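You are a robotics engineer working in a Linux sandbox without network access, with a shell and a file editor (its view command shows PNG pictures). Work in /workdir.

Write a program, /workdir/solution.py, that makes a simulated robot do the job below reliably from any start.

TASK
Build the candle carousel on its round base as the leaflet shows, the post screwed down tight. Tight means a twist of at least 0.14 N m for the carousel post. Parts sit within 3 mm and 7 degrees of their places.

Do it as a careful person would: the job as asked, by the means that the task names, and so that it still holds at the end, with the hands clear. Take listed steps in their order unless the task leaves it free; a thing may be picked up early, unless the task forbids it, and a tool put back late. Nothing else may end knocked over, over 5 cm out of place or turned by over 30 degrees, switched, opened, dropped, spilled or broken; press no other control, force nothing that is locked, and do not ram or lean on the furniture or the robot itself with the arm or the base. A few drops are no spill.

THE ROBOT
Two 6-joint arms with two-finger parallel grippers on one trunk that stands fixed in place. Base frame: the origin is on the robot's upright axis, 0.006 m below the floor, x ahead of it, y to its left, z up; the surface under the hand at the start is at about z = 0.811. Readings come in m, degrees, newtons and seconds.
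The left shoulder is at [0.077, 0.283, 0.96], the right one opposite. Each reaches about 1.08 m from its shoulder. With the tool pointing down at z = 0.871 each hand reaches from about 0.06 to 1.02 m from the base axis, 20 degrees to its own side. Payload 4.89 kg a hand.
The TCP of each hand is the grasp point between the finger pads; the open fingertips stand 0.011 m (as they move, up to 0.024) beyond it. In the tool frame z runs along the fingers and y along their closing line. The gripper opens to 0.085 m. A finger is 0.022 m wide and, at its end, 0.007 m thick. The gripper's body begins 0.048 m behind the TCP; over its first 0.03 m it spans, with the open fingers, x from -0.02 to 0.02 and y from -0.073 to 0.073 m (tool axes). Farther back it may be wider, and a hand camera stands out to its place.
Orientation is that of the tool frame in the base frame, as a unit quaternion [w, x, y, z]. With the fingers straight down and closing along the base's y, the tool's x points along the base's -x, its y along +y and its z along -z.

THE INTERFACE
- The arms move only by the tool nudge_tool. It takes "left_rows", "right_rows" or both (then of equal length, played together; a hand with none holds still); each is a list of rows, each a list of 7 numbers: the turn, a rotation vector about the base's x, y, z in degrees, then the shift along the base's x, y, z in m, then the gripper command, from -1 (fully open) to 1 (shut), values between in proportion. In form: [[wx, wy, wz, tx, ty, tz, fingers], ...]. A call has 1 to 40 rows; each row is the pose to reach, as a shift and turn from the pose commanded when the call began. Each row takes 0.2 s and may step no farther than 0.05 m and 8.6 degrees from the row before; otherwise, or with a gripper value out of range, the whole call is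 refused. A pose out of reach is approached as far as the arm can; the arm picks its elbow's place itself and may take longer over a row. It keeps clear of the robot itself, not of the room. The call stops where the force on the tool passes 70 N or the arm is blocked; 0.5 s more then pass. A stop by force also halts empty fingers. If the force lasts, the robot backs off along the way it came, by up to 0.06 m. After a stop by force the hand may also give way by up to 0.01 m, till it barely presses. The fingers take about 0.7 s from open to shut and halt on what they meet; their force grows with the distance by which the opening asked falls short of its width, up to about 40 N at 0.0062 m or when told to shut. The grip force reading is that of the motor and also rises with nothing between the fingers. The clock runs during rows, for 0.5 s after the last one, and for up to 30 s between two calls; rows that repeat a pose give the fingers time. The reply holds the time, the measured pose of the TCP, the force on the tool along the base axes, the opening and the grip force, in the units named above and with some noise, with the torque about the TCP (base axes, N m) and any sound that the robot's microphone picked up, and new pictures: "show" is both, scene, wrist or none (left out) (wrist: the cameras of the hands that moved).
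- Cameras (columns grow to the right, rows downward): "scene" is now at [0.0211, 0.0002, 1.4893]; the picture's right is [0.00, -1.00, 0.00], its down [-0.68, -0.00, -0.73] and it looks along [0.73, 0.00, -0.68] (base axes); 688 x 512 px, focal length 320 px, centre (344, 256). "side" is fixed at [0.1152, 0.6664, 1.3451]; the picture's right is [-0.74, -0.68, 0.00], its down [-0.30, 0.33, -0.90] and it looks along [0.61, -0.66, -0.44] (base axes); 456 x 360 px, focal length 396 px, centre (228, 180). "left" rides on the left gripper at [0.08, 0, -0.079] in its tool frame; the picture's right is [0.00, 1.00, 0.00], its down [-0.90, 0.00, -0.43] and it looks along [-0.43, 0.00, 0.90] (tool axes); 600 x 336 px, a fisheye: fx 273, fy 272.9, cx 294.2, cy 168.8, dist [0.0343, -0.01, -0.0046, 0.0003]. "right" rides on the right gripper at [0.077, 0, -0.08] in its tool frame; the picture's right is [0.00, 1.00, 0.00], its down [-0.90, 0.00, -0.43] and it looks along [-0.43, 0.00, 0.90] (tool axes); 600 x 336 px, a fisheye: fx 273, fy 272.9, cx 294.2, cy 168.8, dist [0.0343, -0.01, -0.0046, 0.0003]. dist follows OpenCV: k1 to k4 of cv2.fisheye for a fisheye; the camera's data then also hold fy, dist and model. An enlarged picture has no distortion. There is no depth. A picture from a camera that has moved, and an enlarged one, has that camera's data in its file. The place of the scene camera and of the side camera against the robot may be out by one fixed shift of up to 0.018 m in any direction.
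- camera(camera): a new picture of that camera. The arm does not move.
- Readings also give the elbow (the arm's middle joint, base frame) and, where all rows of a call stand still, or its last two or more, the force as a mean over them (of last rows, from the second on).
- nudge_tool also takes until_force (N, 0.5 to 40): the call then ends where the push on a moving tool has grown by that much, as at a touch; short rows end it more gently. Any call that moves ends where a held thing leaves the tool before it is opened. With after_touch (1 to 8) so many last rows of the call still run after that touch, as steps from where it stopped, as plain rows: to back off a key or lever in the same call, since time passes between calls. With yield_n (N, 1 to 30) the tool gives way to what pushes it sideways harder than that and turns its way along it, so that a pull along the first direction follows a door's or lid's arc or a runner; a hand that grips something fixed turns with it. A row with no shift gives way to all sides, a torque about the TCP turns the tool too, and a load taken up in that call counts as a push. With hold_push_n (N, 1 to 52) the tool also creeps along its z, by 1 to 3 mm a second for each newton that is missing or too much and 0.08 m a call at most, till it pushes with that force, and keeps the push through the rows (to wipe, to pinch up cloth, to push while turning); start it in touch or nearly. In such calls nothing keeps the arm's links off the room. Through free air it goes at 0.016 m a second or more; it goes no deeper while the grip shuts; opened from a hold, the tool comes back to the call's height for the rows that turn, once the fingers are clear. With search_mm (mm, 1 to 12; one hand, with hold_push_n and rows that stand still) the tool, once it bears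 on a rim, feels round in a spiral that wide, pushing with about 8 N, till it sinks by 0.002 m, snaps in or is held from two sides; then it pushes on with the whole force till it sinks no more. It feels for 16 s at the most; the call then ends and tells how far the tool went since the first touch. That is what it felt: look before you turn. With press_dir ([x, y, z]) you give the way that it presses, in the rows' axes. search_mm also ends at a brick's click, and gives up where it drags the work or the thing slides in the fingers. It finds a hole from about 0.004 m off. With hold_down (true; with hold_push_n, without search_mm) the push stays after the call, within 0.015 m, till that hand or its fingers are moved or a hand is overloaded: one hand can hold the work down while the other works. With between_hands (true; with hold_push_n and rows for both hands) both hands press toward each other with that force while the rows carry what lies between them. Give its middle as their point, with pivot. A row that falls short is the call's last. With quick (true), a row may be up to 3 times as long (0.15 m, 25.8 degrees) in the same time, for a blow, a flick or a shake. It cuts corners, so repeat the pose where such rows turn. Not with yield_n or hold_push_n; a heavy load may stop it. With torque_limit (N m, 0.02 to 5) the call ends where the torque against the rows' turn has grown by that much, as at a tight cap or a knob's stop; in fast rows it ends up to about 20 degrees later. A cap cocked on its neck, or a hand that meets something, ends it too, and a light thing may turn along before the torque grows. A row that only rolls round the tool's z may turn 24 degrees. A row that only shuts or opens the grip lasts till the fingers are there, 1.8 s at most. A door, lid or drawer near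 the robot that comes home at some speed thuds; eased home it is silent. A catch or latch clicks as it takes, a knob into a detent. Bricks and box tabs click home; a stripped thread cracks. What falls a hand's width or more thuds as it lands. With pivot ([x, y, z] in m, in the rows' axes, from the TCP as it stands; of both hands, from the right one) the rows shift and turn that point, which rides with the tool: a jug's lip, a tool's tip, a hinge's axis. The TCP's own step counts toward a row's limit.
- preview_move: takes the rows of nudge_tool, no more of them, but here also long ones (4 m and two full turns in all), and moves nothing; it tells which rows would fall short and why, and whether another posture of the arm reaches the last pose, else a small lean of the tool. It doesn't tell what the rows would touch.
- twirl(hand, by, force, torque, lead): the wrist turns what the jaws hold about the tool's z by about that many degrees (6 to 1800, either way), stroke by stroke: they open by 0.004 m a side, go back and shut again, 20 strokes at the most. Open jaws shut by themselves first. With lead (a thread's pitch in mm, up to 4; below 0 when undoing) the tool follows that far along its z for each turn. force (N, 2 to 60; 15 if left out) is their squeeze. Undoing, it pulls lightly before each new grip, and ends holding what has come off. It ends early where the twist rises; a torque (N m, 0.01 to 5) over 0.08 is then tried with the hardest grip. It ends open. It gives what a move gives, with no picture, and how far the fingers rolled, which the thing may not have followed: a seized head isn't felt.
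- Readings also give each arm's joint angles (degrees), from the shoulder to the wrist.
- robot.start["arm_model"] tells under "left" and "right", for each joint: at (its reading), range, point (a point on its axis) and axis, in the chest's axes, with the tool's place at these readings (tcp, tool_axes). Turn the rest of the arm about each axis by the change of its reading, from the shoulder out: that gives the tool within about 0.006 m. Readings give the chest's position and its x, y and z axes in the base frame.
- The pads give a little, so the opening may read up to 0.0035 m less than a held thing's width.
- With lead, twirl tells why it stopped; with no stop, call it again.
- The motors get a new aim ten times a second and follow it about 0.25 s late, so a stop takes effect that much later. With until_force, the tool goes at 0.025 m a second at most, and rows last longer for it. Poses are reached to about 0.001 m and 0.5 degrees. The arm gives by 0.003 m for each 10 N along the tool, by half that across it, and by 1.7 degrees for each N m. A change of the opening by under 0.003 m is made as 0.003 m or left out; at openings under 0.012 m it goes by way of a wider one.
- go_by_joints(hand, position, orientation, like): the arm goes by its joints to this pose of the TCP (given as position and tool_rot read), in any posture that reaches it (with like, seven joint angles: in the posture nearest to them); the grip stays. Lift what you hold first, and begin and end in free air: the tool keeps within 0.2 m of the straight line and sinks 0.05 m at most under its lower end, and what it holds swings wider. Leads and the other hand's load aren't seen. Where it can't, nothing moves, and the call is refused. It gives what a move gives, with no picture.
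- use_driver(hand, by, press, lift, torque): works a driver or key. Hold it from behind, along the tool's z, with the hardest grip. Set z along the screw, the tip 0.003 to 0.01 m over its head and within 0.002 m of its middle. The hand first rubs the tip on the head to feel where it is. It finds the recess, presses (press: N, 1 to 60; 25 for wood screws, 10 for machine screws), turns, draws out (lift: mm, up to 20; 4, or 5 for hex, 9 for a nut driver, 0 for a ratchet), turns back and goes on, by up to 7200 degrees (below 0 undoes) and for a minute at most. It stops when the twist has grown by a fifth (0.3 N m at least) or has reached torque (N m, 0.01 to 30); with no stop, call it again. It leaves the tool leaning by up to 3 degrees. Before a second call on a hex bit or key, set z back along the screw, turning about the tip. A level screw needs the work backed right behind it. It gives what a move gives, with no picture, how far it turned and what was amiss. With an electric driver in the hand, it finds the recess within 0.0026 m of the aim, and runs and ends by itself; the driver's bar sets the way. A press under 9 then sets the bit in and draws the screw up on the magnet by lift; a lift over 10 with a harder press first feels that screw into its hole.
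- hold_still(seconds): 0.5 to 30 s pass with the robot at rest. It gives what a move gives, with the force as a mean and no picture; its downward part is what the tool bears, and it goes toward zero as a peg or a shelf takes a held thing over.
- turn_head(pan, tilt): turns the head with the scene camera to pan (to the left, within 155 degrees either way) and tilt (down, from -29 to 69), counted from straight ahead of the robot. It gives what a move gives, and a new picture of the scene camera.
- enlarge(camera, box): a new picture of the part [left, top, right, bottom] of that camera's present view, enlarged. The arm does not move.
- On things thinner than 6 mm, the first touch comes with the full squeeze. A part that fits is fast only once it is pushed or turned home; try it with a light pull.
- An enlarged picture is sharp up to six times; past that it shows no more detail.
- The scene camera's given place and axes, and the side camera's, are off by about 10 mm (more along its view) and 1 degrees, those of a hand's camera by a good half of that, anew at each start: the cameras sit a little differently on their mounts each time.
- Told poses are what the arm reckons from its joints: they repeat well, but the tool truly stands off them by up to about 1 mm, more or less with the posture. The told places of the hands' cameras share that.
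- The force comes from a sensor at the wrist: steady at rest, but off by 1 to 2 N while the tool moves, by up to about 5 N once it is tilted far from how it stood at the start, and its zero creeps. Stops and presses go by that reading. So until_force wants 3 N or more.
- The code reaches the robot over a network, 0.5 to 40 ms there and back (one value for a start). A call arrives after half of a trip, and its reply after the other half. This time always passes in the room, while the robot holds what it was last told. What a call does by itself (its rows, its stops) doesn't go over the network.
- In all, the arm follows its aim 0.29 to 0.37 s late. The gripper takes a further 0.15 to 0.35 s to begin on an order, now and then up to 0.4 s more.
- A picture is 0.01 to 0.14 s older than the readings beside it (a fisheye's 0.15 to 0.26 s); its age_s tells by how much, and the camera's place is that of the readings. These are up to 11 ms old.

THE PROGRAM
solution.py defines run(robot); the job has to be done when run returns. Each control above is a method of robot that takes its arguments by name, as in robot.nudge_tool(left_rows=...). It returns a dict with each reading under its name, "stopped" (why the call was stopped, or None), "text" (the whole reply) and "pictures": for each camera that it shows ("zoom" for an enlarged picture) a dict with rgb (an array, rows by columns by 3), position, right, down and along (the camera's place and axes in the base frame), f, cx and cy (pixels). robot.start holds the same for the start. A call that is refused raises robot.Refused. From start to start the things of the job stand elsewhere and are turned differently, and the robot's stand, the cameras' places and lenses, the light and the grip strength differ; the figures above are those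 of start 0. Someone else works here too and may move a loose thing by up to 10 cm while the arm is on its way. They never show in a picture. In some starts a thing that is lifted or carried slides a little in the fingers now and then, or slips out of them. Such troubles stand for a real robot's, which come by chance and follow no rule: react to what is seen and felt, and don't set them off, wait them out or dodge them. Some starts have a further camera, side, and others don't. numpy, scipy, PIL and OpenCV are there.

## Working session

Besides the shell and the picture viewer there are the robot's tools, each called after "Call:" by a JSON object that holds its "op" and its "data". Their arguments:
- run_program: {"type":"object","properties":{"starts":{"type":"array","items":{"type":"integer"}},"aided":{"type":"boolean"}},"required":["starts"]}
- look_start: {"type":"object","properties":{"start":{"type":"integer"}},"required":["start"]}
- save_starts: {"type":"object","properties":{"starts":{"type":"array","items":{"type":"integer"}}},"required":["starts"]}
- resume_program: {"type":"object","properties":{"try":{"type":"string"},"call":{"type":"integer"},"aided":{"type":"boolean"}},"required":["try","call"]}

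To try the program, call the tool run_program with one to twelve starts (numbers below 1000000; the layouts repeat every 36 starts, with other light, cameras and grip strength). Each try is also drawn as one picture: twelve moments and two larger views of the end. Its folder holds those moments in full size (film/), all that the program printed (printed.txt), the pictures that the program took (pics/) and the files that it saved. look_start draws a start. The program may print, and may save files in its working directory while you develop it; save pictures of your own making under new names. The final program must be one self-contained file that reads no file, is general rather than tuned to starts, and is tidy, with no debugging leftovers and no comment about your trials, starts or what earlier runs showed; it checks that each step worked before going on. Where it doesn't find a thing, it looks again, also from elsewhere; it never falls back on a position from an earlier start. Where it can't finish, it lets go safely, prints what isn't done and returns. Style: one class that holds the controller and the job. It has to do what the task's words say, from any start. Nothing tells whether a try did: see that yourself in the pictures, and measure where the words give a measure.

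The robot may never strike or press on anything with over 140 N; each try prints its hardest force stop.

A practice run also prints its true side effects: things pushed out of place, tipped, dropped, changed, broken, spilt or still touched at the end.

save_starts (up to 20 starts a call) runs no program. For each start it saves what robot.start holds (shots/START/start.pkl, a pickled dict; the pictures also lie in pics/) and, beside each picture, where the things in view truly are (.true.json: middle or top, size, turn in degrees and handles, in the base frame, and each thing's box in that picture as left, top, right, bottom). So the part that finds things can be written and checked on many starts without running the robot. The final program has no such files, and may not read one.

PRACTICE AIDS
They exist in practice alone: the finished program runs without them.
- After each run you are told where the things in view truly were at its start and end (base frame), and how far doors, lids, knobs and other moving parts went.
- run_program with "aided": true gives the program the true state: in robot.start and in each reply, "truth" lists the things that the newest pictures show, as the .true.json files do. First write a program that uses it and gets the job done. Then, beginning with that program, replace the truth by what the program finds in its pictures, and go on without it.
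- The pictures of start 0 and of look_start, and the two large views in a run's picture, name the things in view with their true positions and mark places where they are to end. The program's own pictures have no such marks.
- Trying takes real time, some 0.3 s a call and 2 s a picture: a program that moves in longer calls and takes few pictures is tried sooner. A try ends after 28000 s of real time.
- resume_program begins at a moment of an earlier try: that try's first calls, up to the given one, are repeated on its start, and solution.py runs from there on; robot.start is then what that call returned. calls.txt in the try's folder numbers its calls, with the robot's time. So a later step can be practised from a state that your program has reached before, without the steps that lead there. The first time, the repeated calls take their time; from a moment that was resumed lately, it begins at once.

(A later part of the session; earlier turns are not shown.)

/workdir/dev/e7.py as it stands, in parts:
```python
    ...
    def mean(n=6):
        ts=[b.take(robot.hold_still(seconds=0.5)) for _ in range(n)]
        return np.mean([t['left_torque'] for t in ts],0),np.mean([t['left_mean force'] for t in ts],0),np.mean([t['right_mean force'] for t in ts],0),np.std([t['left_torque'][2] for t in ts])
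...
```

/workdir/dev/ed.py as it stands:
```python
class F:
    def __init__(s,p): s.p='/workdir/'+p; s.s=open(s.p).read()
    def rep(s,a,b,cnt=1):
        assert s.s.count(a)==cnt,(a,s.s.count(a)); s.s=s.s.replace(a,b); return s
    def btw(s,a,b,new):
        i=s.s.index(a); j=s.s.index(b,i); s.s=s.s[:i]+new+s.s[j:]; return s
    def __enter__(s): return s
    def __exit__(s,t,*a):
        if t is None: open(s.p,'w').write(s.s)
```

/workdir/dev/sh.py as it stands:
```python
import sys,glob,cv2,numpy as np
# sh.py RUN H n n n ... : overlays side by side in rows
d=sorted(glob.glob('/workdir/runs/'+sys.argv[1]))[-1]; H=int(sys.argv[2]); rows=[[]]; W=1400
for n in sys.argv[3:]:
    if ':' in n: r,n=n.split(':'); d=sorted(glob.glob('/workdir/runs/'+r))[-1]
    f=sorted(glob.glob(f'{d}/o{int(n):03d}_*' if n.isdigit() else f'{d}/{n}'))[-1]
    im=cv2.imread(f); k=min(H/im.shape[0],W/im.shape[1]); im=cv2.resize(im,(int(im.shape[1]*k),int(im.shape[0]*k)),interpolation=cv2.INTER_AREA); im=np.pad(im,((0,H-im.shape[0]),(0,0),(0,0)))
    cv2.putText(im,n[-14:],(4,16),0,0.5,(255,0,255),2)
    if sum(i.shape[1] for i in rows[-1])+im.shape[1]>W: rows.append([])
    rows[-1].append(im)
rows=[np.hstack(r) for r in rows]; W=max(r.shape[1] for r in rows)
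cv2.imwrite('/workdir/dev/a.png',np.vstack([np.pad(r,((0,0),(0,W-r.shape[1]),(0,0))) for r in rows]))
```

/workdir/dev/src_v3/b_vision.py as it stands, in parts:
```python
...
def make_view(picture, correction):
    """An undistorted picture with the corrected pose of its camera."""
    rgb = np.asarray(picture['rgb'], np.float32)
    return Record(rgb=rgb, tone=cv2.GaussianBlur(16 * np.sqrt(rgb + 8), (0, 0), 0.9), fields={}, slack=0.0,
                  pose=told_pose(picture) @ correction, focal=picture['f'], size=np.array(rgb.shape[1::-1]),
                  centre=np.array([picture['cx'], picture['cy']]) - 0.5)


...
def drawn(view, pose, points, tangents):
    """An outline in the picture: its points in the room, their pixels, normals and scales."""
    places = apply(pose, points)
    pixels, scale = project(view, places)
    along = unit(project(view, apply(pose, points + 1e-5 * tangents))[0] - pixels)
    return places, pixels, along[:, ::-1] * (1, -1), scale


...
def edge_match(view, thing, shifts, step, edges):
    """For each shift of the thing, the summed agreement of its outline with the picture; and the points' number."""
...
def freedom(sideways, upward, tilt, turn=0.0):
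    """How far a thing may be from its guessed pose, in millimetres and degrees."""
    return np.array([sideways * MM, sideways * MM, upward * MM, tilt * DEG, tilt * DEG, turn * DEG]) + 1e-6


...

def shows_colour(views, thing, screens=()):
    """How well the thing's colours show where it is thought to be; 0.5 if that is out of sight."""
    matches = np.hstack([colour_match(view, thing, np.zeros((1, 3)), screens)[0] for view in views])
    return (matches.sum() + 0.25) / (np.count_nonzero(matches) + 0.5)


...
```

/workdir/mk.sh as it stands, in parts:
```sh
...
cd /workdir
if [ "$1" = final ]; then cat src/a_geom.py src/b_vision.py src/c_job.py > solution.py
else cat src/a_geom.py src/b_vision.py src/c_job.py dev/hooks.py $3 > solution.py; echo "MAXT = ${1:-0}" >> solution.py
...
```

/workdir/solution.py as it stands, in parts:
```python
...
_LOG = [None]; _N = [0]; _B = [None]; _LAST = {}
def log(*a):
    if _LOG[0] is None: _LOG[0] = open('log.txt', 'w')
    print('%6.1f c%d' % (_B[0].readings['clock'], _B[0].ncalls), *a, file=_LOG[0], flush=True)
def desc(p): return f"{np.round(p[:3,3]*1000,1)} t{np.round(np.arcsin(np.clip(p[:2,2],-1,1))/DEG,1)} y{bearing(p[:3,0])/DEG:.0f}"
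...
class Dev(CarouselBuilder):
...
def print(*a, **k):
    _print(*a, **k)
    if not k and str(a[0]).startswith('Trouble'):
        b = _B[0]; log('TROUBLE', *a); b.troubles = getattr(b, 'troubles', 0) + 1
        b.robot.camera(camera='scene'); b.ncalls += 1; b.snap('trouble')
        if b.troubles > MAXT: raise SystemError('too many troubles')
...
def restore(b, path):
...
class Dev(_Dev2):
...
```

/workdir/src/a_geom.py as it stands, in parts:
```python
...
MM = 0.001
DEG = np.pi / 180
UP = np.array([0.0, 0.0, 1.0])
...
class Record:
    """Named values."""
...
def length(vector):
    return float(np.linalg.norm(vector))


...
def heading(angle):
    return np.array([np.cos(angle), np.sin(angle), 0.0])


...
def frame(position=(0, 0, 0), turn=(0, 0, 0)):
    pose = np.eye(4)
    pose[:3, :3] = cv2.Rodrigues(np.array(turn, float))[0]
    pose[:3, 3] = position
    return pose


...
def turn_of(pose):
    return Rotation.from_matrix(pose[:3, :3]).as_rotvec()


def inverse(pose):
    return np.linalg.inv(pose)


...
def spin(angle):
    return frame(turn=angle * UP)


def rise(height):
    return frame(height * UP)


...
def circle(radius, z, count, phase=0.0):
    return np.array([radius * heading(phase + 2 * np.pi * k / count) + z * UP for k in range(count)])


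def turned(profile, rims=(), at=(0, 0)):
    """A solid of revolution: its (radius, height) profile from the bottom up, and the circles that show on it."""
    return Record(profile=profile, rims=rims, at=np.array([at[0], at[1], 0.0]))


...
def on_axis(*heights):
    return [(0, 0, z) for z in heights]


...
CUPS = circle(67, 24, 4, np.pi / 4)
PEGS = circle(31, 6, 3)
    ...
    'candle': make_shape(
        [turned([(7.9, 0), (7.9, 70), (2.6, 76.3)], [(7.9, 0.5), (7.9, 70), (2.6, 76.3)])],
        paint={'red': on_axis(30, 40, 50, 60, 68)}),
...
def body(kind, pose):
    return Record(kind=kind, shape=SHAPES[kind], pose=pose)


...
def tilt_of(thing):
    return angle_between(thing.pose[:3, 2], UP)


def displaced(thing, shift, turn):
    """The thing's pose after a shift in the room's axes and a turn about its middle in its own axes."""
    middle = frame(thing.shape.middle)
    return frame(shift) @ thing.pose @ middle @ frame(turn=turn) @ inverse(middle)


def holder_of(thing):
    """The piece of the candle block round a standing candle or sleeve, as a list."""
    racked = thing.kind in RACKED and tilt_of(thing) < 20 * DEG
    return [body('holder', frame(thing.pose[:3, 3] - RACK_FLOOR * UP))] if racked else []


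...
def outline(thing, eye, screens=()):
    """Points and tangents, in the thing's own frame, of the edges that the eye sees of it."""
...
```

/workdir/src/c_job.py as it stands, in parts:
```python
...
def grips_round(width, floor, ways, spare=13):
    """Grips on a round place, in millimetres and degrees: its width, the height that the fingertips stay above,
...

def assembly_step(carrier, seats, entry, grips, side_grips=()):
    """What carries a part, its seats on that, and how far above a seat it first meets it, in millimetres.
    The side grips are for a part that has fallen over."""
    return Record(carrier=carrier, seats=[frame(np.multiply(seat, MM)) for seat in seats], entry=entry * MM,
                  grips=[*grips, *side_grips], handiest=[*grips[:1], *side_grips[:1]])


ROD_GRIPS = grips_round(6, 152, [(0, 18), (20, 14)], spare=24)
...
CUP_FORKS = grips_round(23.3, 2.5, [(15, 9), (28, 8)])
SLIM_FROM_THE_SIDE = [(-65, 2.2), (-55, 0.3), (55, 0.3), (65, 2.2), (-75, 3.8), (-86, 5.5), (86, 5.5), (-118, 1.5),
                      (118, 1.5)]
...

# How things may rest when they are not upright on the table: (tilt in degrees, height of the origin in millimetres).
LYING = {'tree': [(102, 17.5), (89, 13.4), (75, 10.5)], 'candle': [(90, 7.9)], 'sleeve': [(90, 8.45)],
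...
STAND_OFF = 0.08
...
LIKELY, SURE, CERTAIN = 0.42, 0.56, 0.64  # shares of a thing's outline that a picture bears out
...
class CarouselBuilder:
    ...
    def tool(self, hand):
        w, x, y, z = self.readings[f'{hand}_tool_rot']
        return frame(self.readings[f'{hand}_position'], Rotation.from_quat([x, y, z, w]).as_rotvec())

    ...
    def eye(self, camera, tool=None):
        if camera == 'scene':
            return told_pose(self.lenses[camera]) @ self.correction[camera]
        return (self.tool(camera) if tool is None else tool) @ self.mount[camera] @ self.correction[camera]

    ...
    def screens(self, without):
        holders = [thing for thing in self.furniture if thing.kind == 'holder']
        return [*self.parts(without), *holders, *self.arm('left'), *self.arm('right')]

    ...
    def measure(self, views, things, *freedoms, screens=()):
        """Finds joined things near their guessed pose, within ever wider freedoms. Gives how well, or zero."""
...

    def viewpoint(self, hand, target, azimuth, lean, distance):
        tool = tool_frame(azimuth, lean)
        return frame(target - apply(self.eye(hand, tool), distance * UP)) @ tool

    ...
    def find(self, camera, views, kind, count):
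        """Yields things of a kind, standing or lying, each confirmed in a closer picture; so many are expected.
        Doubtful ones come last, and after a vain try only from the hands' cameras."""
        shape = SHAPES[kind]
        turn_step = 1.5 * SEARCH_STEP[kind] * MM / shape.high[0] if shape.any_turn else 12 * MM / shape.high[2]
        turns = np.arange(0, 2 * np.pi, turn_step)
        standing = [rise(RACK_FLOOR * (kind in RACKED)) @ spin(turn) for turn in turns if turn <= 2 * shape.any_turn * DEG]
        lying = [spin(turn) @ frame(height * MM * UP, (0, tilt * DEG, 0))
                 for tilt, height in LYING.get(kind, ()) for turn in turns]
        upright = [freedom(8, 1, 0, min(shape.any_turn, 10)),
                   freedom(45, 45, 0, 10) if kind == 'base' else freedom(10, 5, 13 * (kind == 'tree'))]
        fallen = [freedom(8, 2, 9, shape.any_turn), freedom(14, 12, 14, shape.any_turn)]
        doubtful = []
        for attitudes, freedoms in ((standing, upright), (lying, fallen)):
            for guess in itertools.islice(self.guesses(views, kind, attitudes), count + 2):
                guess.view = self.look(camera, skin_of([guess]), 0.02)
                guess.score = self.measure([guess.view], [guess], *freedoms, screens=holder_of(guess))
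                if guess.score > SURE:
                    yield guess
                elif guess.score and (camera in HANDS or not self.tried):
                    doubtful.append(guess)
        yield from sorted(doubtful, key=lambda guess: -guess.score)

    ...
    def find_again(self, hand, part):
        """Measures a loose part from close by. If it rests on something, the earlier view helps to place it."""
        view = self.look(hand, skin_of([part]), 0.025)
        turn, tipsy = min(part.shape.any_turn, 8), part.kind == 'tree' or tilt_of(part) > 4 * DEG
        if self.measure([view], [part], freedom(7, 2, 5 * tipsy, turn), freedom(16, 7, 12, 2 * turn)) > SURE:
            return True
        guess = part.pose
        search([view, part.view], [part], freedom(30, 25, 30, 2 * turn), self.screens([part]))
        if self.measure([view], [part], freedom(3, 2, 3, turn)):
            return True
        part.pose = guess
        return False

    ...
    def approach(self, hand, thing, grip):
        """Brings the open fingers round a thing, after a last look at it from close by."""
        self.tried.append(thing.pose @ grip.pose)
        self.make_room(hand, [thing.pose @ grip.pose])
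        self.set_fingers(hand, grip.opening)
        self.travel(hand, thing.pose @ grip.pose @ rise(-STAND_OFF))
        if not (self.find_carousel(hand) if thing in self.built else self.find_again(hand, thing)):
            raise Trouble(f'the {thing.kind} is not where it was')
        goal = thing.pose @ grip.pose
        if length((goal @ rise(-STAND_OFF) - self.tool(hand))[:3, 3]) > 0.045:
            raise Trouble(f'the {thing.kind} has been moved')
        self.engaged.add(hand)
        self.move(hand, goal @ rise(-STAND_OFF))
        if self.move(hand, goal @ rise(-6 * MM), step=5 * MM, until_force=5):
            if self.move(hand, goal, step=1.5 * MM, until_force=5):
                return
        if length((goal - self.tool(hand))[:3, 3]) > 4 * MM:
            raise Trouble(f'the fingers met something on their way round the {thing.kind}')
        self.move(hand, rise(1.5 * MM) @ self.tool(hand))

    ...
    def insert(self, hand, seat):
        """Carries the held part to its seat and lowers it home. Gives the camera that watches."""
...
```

```bash
cd /workdir && grep -c "passed its limit" runs/029*/log.txt runs/030*/log.txt; grep -v "route\|base \[" runs/031_start15/log.txt | cut -c1-150 | grep -v "share 0.[01]" | head -90
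```

```text
runs/029_start22/log.txt:0
runs/030_start20/log.txt:0
 930.6 c538 TROUBLE Trouble: resumed.
 930.6 c539 STOCK ['candle']
 942.4 c547      fit o003 candle [742.6 167.  818.8] t[33.8 52.2] y-125 share 0.79 col 0.89 det 0.58
 942.4 c547 STOCK done cpu 1.3 {} [('leaflet', '[ 704.1 -184.9  796.8] t[0. 0.] y-7', 0.82), ('record player', '[597.5 510.6 796.8] t[0. 0.] y-6', 0.5
 942.4 c547 STEP 12 fit candle 4 of 4
 942.4 c547 PLAN candle left cost 23.64 take [770. 206. 827.] lean 13@-125 cam@-125 cpu 0.4
 949.4 c550      fit o004 candle [750.8 167.3 822. ] t[25.2 57.1] y-125 share 0.51 col 0.69
 949.4 c550      fit o005 candle [755.2 171.  815. ] t[23.4 59.2] y-125 share 0.49 col 0.72
 949.4 c550      fit o006 candle [749.5 159.5 815.2] t[23.7 64.5] y-136 share 0.66 col 0.70
 960.1 c554   clasp left w 16.0 of 15.8 41.2 [-0.2, 0.7, 1.1]
 962.0 c555 TROUBLE Trouble: the candle cannot be seated as it is held.
 974.8 c560 STOCK ['candle']
 980.6 c566      fit o009 candle [717.  142.4 811.2] t[-5.2 80.2] y-83 share 0.64 col 0.85 det 0.56
 980.6 c566 STOCK done cpu 1.3 {} [('leaflet', '[ 704.1 -184.9  796.8] t[0. 0.] y-7', 0.82), ('record player', '[597.5 510.6 796.8] t[0. 0.] y-6', 0.5
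 980.6 c566 STEP 12 fit candle 4 of 4
 980.6 c566 PLAN candle left cost 24.88 take [713. 189. 825.] lean 20@-85 cam@95 cpu 0.6
 988.4 c569      fit o010 candle [718.2 142.4 807.5] t[-7.7 82.3] y-99 share 0.66 col 0.77
 996.6 c573   clasp left w 15.6 of 15.8 42.2 [0.2, 1.3, -0.2]
 998.5 c574 TROUBLE Trouble: the candle cannot be seated as it is held.
1011.7 c579 STOCK ['candle']
1017.0 c585      fit o013 candle [686.6 191.4 811.1] t[ 62.6 -25.8] y153 share 0.70 col 0.42 det 0.50
1017.0 c585 STOCK done cpu 0.9 {} [('leaflet', '[ 704.1 -184.9  796.8] t[0. 0.] y-7', 0.82), ('record player', '[597.5 510.6 796.8] t[0. 0.] y-6', 0.5
1017.0 c585 STEP 12 fit candle 4 of 4
1017.0 c585 PLAN candle left cost 25.22 take [729. 171. 824.] lean 19@154 cam@154 cpu 0.4
1023.4 c588      fit o014 candle [687.1 188.9 810.8] t[ 65.7 -23. ] y153 share 0.77 col 0.70
1031.2 c592   clasp left w 15.6 of 15.8 41.7 [-0.1, -0.2, 4.4]
1033.0 c593 TROUBLE Trouble: the candle cannot be seated as it is held.
1048.5 c598 STOCK ['candle']
1051.9 c605      fit o021 candle [709. 208. 803.] t[  7.2 -82.8] y-73 share 0.59 col 0.82 det 0.57
1051.9 c605      fit o022 candle [707.1 202.4 811.4] t[  6.5 -83.4] y-83 share 0.69 col 0.82 det 0.57
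1051.9 c605 STOCK done cpu 1.8 {} [('leaflet', '[ 704.1 -184.9  796.8] t[0. 0.] y-7', 0.82), ('record player', '[597.5 510.6 796.8] t[0. 0.] y-6', 0.5
1051.9 c605 STEP 12 fit candle 4 of 4
1051.9 c605 PLAN candle left cost -1.37 take [715. 137. 833.] lean 24@-83 cam@97 cpu 0.6
1065.0 c609      fit o023 candle [708.8 205.6 807.3] t[  7.  -82.5] y-83 share 0.66 col 0.74
1073.0 c613   clasp left w 15.6 of 15.8 41.8 [-0.1, 1.4, 0.3]
1084.8 c618      fit o026 candle [580.5  25.8 857. ] t[-2.  -0.1] y10 share 0.73 col 0.58 slack [0.  0.1 0. ]
1084.8 c618   COMPARE candle held off [ 3.5 -5.1 36. ] t[-0.4  1.9] y-71 inhand change [ 7.1  0.2 -0.1] t[-1.7  0.5] y-0
1091.6 c625      fit o029 candle [575.2  23.4 840.2] t[-0.1 -0. ] y10 share 0.77 col 0.63 slack [ 0.1 -0.   0. ]
1091.6 c625   COMPARE candle held off [ 0.2 -0.7 19.2] t[-0.   0.1] y-72 inhand change [-0.3  0.2  0. ] t[-0.  -0.2] y-0
1106.7 c636   LOWER candle bears at 5.0 [ 0.4 -0.4  5. ] t[-0.1  0.4] y-72 [1.3, -0.1, 5.1] True
1108.6 c639      fit o032 candle [574.4  22.9 845.3] t[ 0.6 -0.1] y10 share 0.75 col 0.58 slack [ 0.1 -0.1  0.1]
1108.6 c639   COMPARE candle held off [-0.4  0.1 24. ] t[-0.1 -0.7] y-71 inhand change [-0.6 -0.1  0.3] t[ 0.4 -0. ] y-0
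1124.0 c650   LOWER candle bears at 5.0 [-0.1  0.4  5. ] t[-0.1  0.3] y-72 [1.3, 0.1, 5.0] True
1125.9 c653      fit o035 candle [574.3  23.8 844.7] t[ 0.3 -0.1] y10 share 0.77 col 0.64 slack [ 0.1 -0.1  0.1]
1125.9 c653   COMPARE candle held off [ 0.3  0.3 23.9] t[-0.1 -0.4] y-72 inhand change [ 0.3  0.3 -0.8] t[-0.  0.] y0
1140.8 c664   LOWER candle bears at 4.9 [-0.1  0.4  4.9] t[-0.2  0.1] y-72 [0.8, -0.2, 4.8] True
1153.4 c670      fit o038 candle [574.1  24.  857.2] t[-0.2 -0.1] y-43 share 0.63 col 0.57 slack [ 0.  -0.1  0. ]
1153.4 c670      fit o039 candle [574.1  24.1 857.3] t[-0.7 -0.4] y-43 share 0.62 col 0.57 slack [ 0.  -0.   0.1]
1153.4 c670   COMPARE candle held off [ 1.1  0.7 36.1] t[-0.   0.1] y-124 inhand change [0.2 0.2 0.4] t[-0. -0.] y-0
1160.1 c676      fit o042 candle [574.   22.9 840.6] t[1.  0.2] y-43 share 0.61 col 0.57 slack [-0.  -0.1 -0.1]
1160.1 c676      fit o043 candle [573.9  22.9 840.6] t[1.3 0.4] y-43 share 0.65 col 0.56 slack [-0.  -0.1 -0.1]
1160.1 c676   COMPARE candle held off [-0.1  0.8 19.5] t[ 0.7 -1.4] y-124 inhand change [-0.2 -0.1  0.2] t[0.4 1.1] y-0
1166.3 c682      fit o046 candle [574.6  22.  841.2] t[-1.  -0.1] y-43 share 0.56 col 0.52 slack [-0.  -0.1 -0.1]
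1166.3 c682      fit o047 candle [574.5  22.  841.2] t[-1.  -0.2] y-43 share 0.56 col 0.52 slack [-0.  -0.1 -0.1]
1166.3 c682   COMPARE candle held off [-0.9  0.  20.1] t[-0.3  0.9] y-124 inhand change [ 0.1 -0.2 -0.4] t[-0.3 -0.7] y0
1182.1 c693   LOWER candle bears at 5.0 [-0.2  0.   5. ] t[0.2 0.2] y-124 [1.3, -0.8, 5.4] True
1184.0 c696      fit o050 candle [574.8  23.5 844.2] t[ 0.9 -0.2] y-43 share 0.61 col 0.56 slack [-0.  -0.1 -0.1]
1184.0 c696      fit o051 candle [566.4  19.7 838.5] t[17.5  7.6] y-45 share 0.41 col 0.92 slack [-0. -0. -0.]
1184.0 c696   COMPARE candle held off [ 0.4  0.  23.1] t[ 0.1 -1.1] y-124 inhand change [-0.4 -0.1  0.1] t[0.2 0.7] y-0
1189.9 c702      fit o054 candle [574.8  22.7 840.5] t[ 0.3 -0.1] y-43 share 0.64 col 0.52 slack [-0.  -0.1 -0.1]
1189.9 c702   COMPARE candle held off [-0.2 -0.4 19.5] t[ 0.  -0.4] y-124 inhand change [-0.2 -0.   0. ] t[0.3 0.2] y-0
1197.3 c706   LOWER candle bears at 4.0 [-0.1 -0.1  4. ] t[0.1 0.2] y-124 [1.7, -1.2, 5.5] True
1199.4 c709      fit o057 candle [574.8  23.4 846. ] t[ 0.6 -0.4] y-43 share 0.63 col 0.56 slack [ 0.  -0.1  0. ]
1199.4 c709      fit o058 candle [565.3  18.9 842.3] t[14.9  6.5] y-45 share 0.35 col 0.83 slack [-0. -0.  0.]
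1199.4 c709   COMPARE candle held off [ 0.2 -0.1 25. ] t[-0.2 -0.8] y-124 inhand change [-0.5 -0.2  1.1] t[ 0.4 -0.1] y0
1215.6 c720   LOWER candle bears at 4.8 [0.4 0.6 4.8] t[0.  0.1] y-124 [1.4, -1.1, 6.0] True
1217.5 c721 TROUBLE Trouble: the candle does not go home.
1232.4 c726 STOCK ['candle']
1245.1 c737      fit o062 candle [585.5 110.8 803.3] t[-50.6 -39.3] y36 share 0.66 col 0.81 det 0.56
1245.1 c737 STOCK done cpu 1.4 {} [('leaflet', '[ 704.1 -184.9  796.8] t[0. 0.] y-7', 0.82), ('record player', '[597.5 510.6 796.8] t[0. 0.] y-6', 0.5
1245.1 c737 STEP 12 fit candle 4 of 4
1245.1 c737 TROUBLE Trouble: there is no candle that a hand can take.
1245.1 c738 STOCK ['candle']
1245.1 c743      fit o065 candle [585.4 110.7 803.4] t[-50.6 -39.3] y36 share 0.66 col 0.83 det 0.56
1245.1 c743 STOCK done cpu 1.0 {} [('leaflet', '[ 704.1 -184.9  796.8] t[0. 0.] y-7', 0.82), ('record player', '[597.5 510.6 796.8] t[0. 0.] y-6', 0.5
1245.1 c743 STEP 12 fit candle 4 of 4
1245.1 c743 TROUBLE Trouble: there is no candle that a hand can take.
1245.1 c744 END real 297 cpu 33 ['base', 'post', 'platform', 'tree', 'tree', 'tree', 'sleeve', 'candle', 'candle', 'candle']
```

```bash
cd /workdir && python dev/sh.py 031_start15 345 3 6 14 23 26 29 62 10 13 22
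```

```text
(no output)
```

View /workdir/dev/a.png

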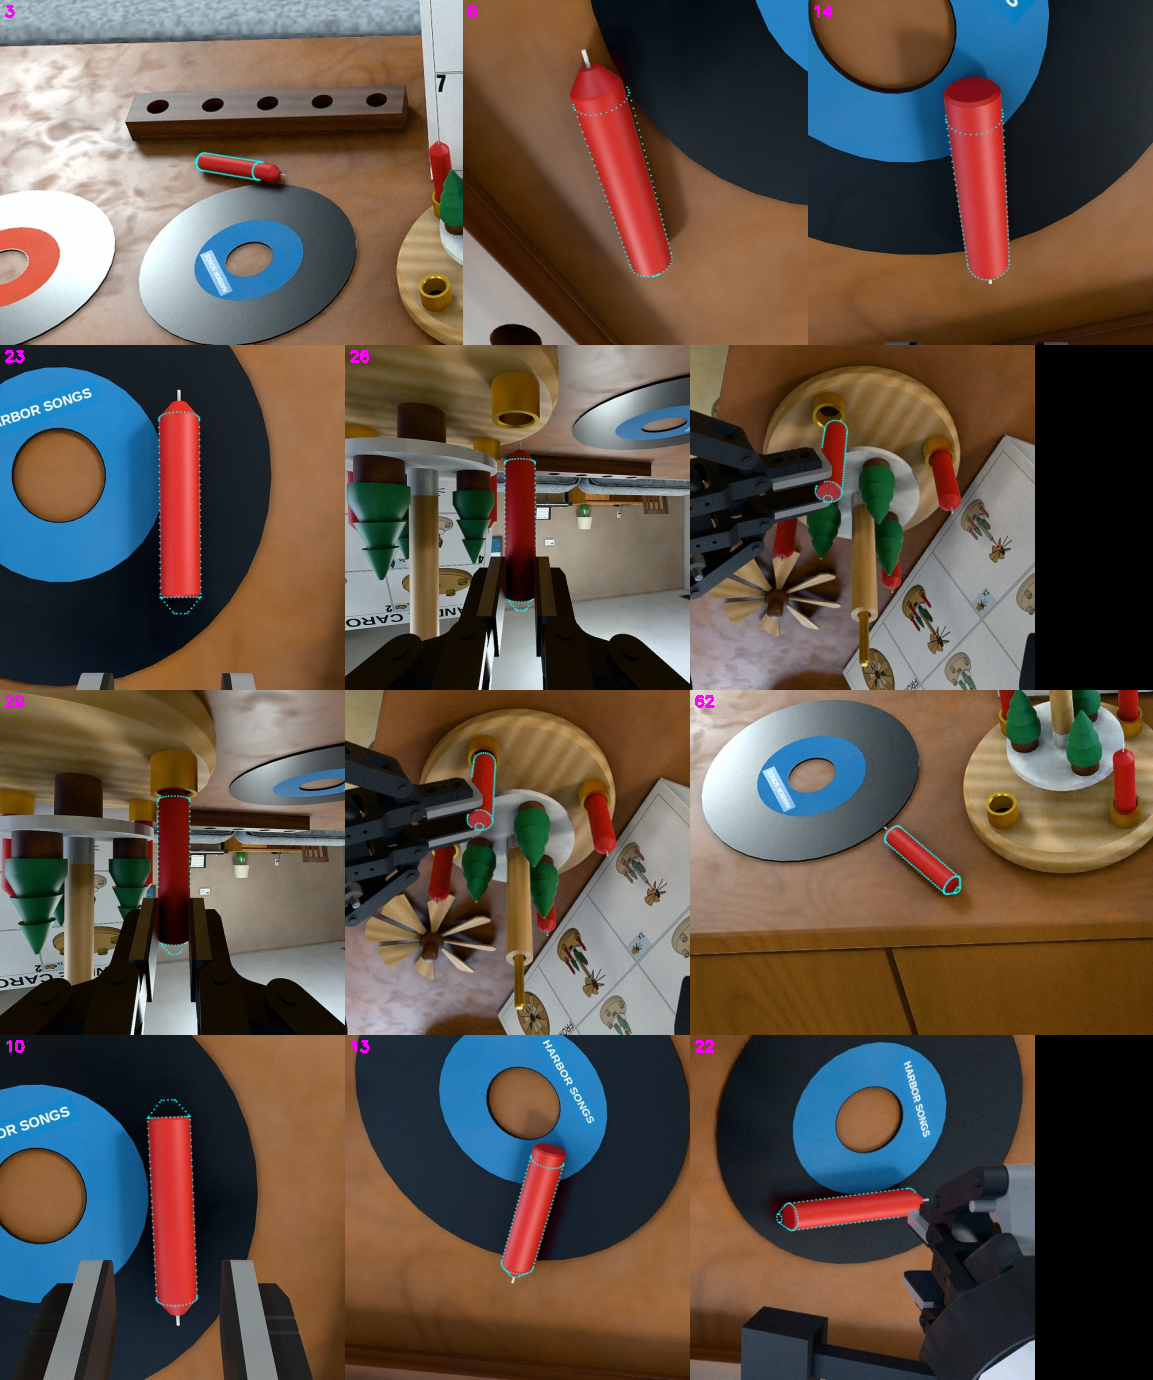

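```bash
cd /workdir && python - <<'E'
exec(open('dev/ed.py').read())
with F('src/a_geom.py') as f:
    f.rep("""[turned([(7.9, 0), (7.9, 70), (2.6, 76.3)], [(7.9, 0.5), (7.9, 70), (2.6, 76.3)])]""",
          """[turned([(7.9, 0), (7.9, 70), (2.6, 76.3), (0.7, 76.3), (0.7, 81)], [(7.9, 0), (7.9, 70), (2.6, 76.3)])]""")
with F('src/b_vision.py') as f:
    f.rep('''def shows_colour(''','''def support(view, thing, screens):
    """By how many points the picture speaks for the thing's outline rather than against it."""
    match, count = edge_match(view, thing, np.zeros((1, 3)), 0.5 * MM, outline(thing, view.pose[:3, 3], screens))
    return match[0] - 0.4 * count


def shows_colour(''')
with F('src/c_job.py') as f:
    f.rep('''    def viewpoint(self''','''    def measure_loose(self, view, part, *freedoms):
        """Measures a loose part. A lying one is first tried at the slope it has, and a lying candle both ways round."""
        poses, results = [part.pose], []
        if tilt_of(part) > 60 * DEG:
            freedoms = [freedoms[0] * (1, 1, 1, 1, 0.2, 1), *freedoms[1:]]
            poses += [displaced(part, (0, 0, 0), (np.pi, 0, 0))] * (part.kind == 'candle')
        for pose in poses:
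            part.pose = pose
            quality = self.measure([view], [part], *freedoms, screens=holder_of(part))
            results.append(Record(pose=part.pose, quality=quality, support=support(view, part, self.screens([part]))))
        best = max(results, key=lambda result: (result.quality > 0, result.support))
        part.pose = best.pose
        return best.quality

    def viewpoint(self''')
    f.rep("guess.score = self.measure([guess.view], [guess], *freedoms, screens=holder_of(guess))","guess.score = self.measure_loose(guess.view, guess, *freedoms)")
    f.rep("if self.measure([view], [part], freedom(7, 2, 5 * tipsy, turn), freedom(16, 7, 12, 2 * turn)) > SURE:","if self.measure_loose(view, part, freedom(7, 2, 5 * tipsy, turn), freedom(16, 7, 12, 2 * turn)) > SURE:")
    f.rep("""        if length((goal @ rise(-STAND_OFF) - self.tool(hand))[:3, 3]) > 0.045:
""","""        change = inverse(self.tool(hand)) @ goal @ rise(-STAND_OFF)
        if length(change[:3, 3]) > 0.045 or length(turn_of(change)) > 50 * DEG:
""")
E
./mk.sh 0; ls runs/031_start15/pics | head -8; cat > dev/cand.py <<'E'
import sys,glob,json; sys.path.insert(0,'/workdir')
from solution import *
import solution as S
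b=Dev.__new__(Dev); b.readings=restore(b,'/workdir/runs/024_start15/snap538.pkl'); S._B[0]=b; S._LOG[0]=open('/dev/null','w')
os.makedirs('/tmp/o',exist_ok=True); os.chdir('/tmp/o')
b.screens=lambda w: []
_s=S.support
def sup(*a):
    r=_s(*a); out.append(round(float(r))); return r
S.support=sup
L=[l for l in open('/workdir/runs/031_start15/log.txt') if ' fit ' in l and 'candle' in l]
import re
zooms=sorted(glob.glob('/workdir/runs/031_start15/pics/*_zoom.png'))
ims=[cv2.imread(z) for z in zooms]; tiles=[]
for n in (3,6,9,10,13,14,21,23,62):
    l=next(l for l in L if 'o%03d'%n in l); v=[float(x) for x in re.findall(r'-?\d+\.?\d*',l.split('candle')[1])]
    o=cv2.imread(glob.glob('/workdir/runs/031_start15/o%03d*'%n)[0])
    k=min(range(len(ims)),key=lambda i: np.abs(ims[i].astype(int)-o).mean() if ims[i].shape==o.shape else 999)
    p=json.load(open(zooms[k][:-3]+'json')); p['rgb']=ims[k][:,:,::-1]
    cam='right' if n==21 or n==62 else 'scene' if p['position'][2]>1.45 else 'left'
    if p['position'][2]>1.45: cam='scene'
    view=make_view(p,b.correction[cam])
    a=np.arctan2(np.sin(v[4]*DEG),np.sin(v[3]*DEG)); ax=heading(a)
    el=np.sqrt(max(0,1-np.sin(v[4]*DEG)**2-np.sin(v[3]*DEG)**2))
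    mid=np.array(v[:3])*MM+0.038*(ax-el*UP); eye=view.pose[:3,3]; mid=eye+(mid-eye)*(b.table+0.008-eye[2])/(mid-eye)[2]
    part=body('candle',frame(mid-0.04*ax)@spin(a)@frame(turn=(0,np.pi/2,0))); out=[]
    q=b.measure_loose(view,part,freedom(8,2,9),freedom(14,12,14))
    print(n,cam,'%.2f'%q,out,desc(part.pose))
    im=view.rgb.astype(np.uint8).copy(); px=drawn(view,part.pose,*outline(part,eye))[1]
    for x in px: cv2.circle(im,tuple(np.int32(np.round(x*8))),6,(0,255,255),-1,cv2.LINE_AA,3)
    c=px.mean(0); r=np.abs(px-c).max()*1.3
    tiles.append(cv2.resize(cv2.getRectSubPix(im,(int(2*r),int(2*r)),tuple(c)),(280,280)))
tiles.append(tiles[0]*0)
cv2.imwrite('/workdir/dev/a.png',np.vstack([np.hstack(tiles[:5]),np.hstack(tiles[5:])])[:,:,::-1])
E
python dev/cand.py
```

```text
586_scene.json
586_scene.png
587_scene.json
587_scene.png
591_zoom.json
591_zoom.png
592_zoom.json
592_zoom.png
3 scene 0.78 [33, 36] [783.9 224.7 799.6] t[-22.5 -67.5] y-112
6 left 0.83 [33, 44] [778.3 224.  803.8] t[-22.2 -67.7] y-111
9 left 0.68 [20, 37] [710.1 211.8 802.2] t[  7.3 -82.5] y-82
10 left 0.77 [33, 56] [708.8 211.9 807.2] t[  7.7 -82.3] y98
13 left 0.85 [52, 33] [682.7 191.2 806.9] t[ 66.7 -23.2] y157
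14 left 0.65 [45, 41] [684.5 188.7 801.3] t[ 67.8 -22.1] y-23
21 right 0.60 [29, 30] [714.4 129.3 816.2] t[-6.7 83.3] y-83
23 left 0.79 [32, 51] [717.4 136.2 808.6] t[-7.  82.8] y-83
62 scene 0.80 [29, 40] [533.1  67.3 800.8] t[51.3 38.7] y-141
```

View /workdir/dev/a.png

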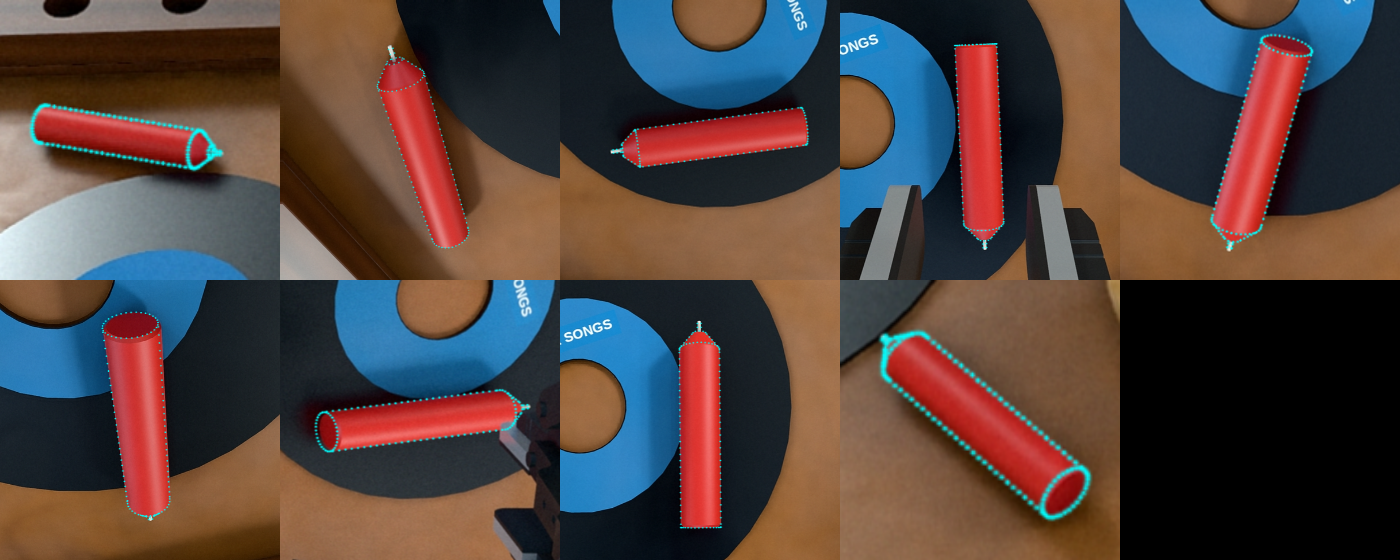

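```bash
cd /workdir && python - <<'E'
exec(open('dev/ed.py').read())
with F('src/c_job.py') as f:
    f.btw("SLIM_FROM_THE_SIDE = ","# How things may rest",'''STOUT_SIDE_WAYS = [(-55, 5), (-45, 4), (55, 5), (-68, 6), (66, 6), (-82, 7), (-100, 7), (100, 7), (-125, 6), (125, 6),
                   (140, 7)]
LEAFLET = {
    'post': assembly_step('base', on_axis(27), 7, ROD_GRIPS, grips_round(27.8, 2, STOUT_SIDE_WAYS, spare=9)),
    'platform': assembly_step('base', on_axis(54), 155, grips_round(18, 7.5, [(38, 11), (45, 11), (-45, 11)])),
    'tree': assembly_step('platform', PEGS, 10,
                          grips_round(26.8, 5, [(18, 9), (30, 9), (5, 11), (45, 9), (-40, 9), (-20, 9)]),
                          grips_round(26.8, 5, STOUT_SIDE_WAYS, spare=9)),
    'sleeve': assembly_step('base', on_axis(76), 133, grips_round(16.9, 74, [(10, 14), (25, 12), (40, 10)]),
                            slim_side_grips(16.9, 60)),
    'candle': assembly_step('base', CUPS, 16.5, grips_round(15.8, 46, [(15, 12), (28, 11), (0, 12), (42, 9)]),
                            slim_side_grips(15.8, 46)),
    'fan wheel': assembly_step('base', on_axis(193), 16, grips_round(17.8, 23.2, [(0, 7), (15, 6), (30, 4)], spare=20)),
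}

''')
    f.rep('''def assembly_step(''','''def slim_side_grips(width, floor):
    """Grips across a slim part near its top; and near its foot, by which it can only be taken somewhere better."""
    ways = [(-65, 2.2), (-55, 0.3), (55, 0.3), (65, 2.2), (-75, 3.8), (-86, 5.5), (86, 5.5)]
    return grips_round(width, floor, ways, spare=9) + grips_round(width, 6, [(-115, 2.2), (115, 2.2)], spare=9)


def assembly_step(''')
E
./mk.sh 20 "" dev/drop.py
```

```text
(no output)
```

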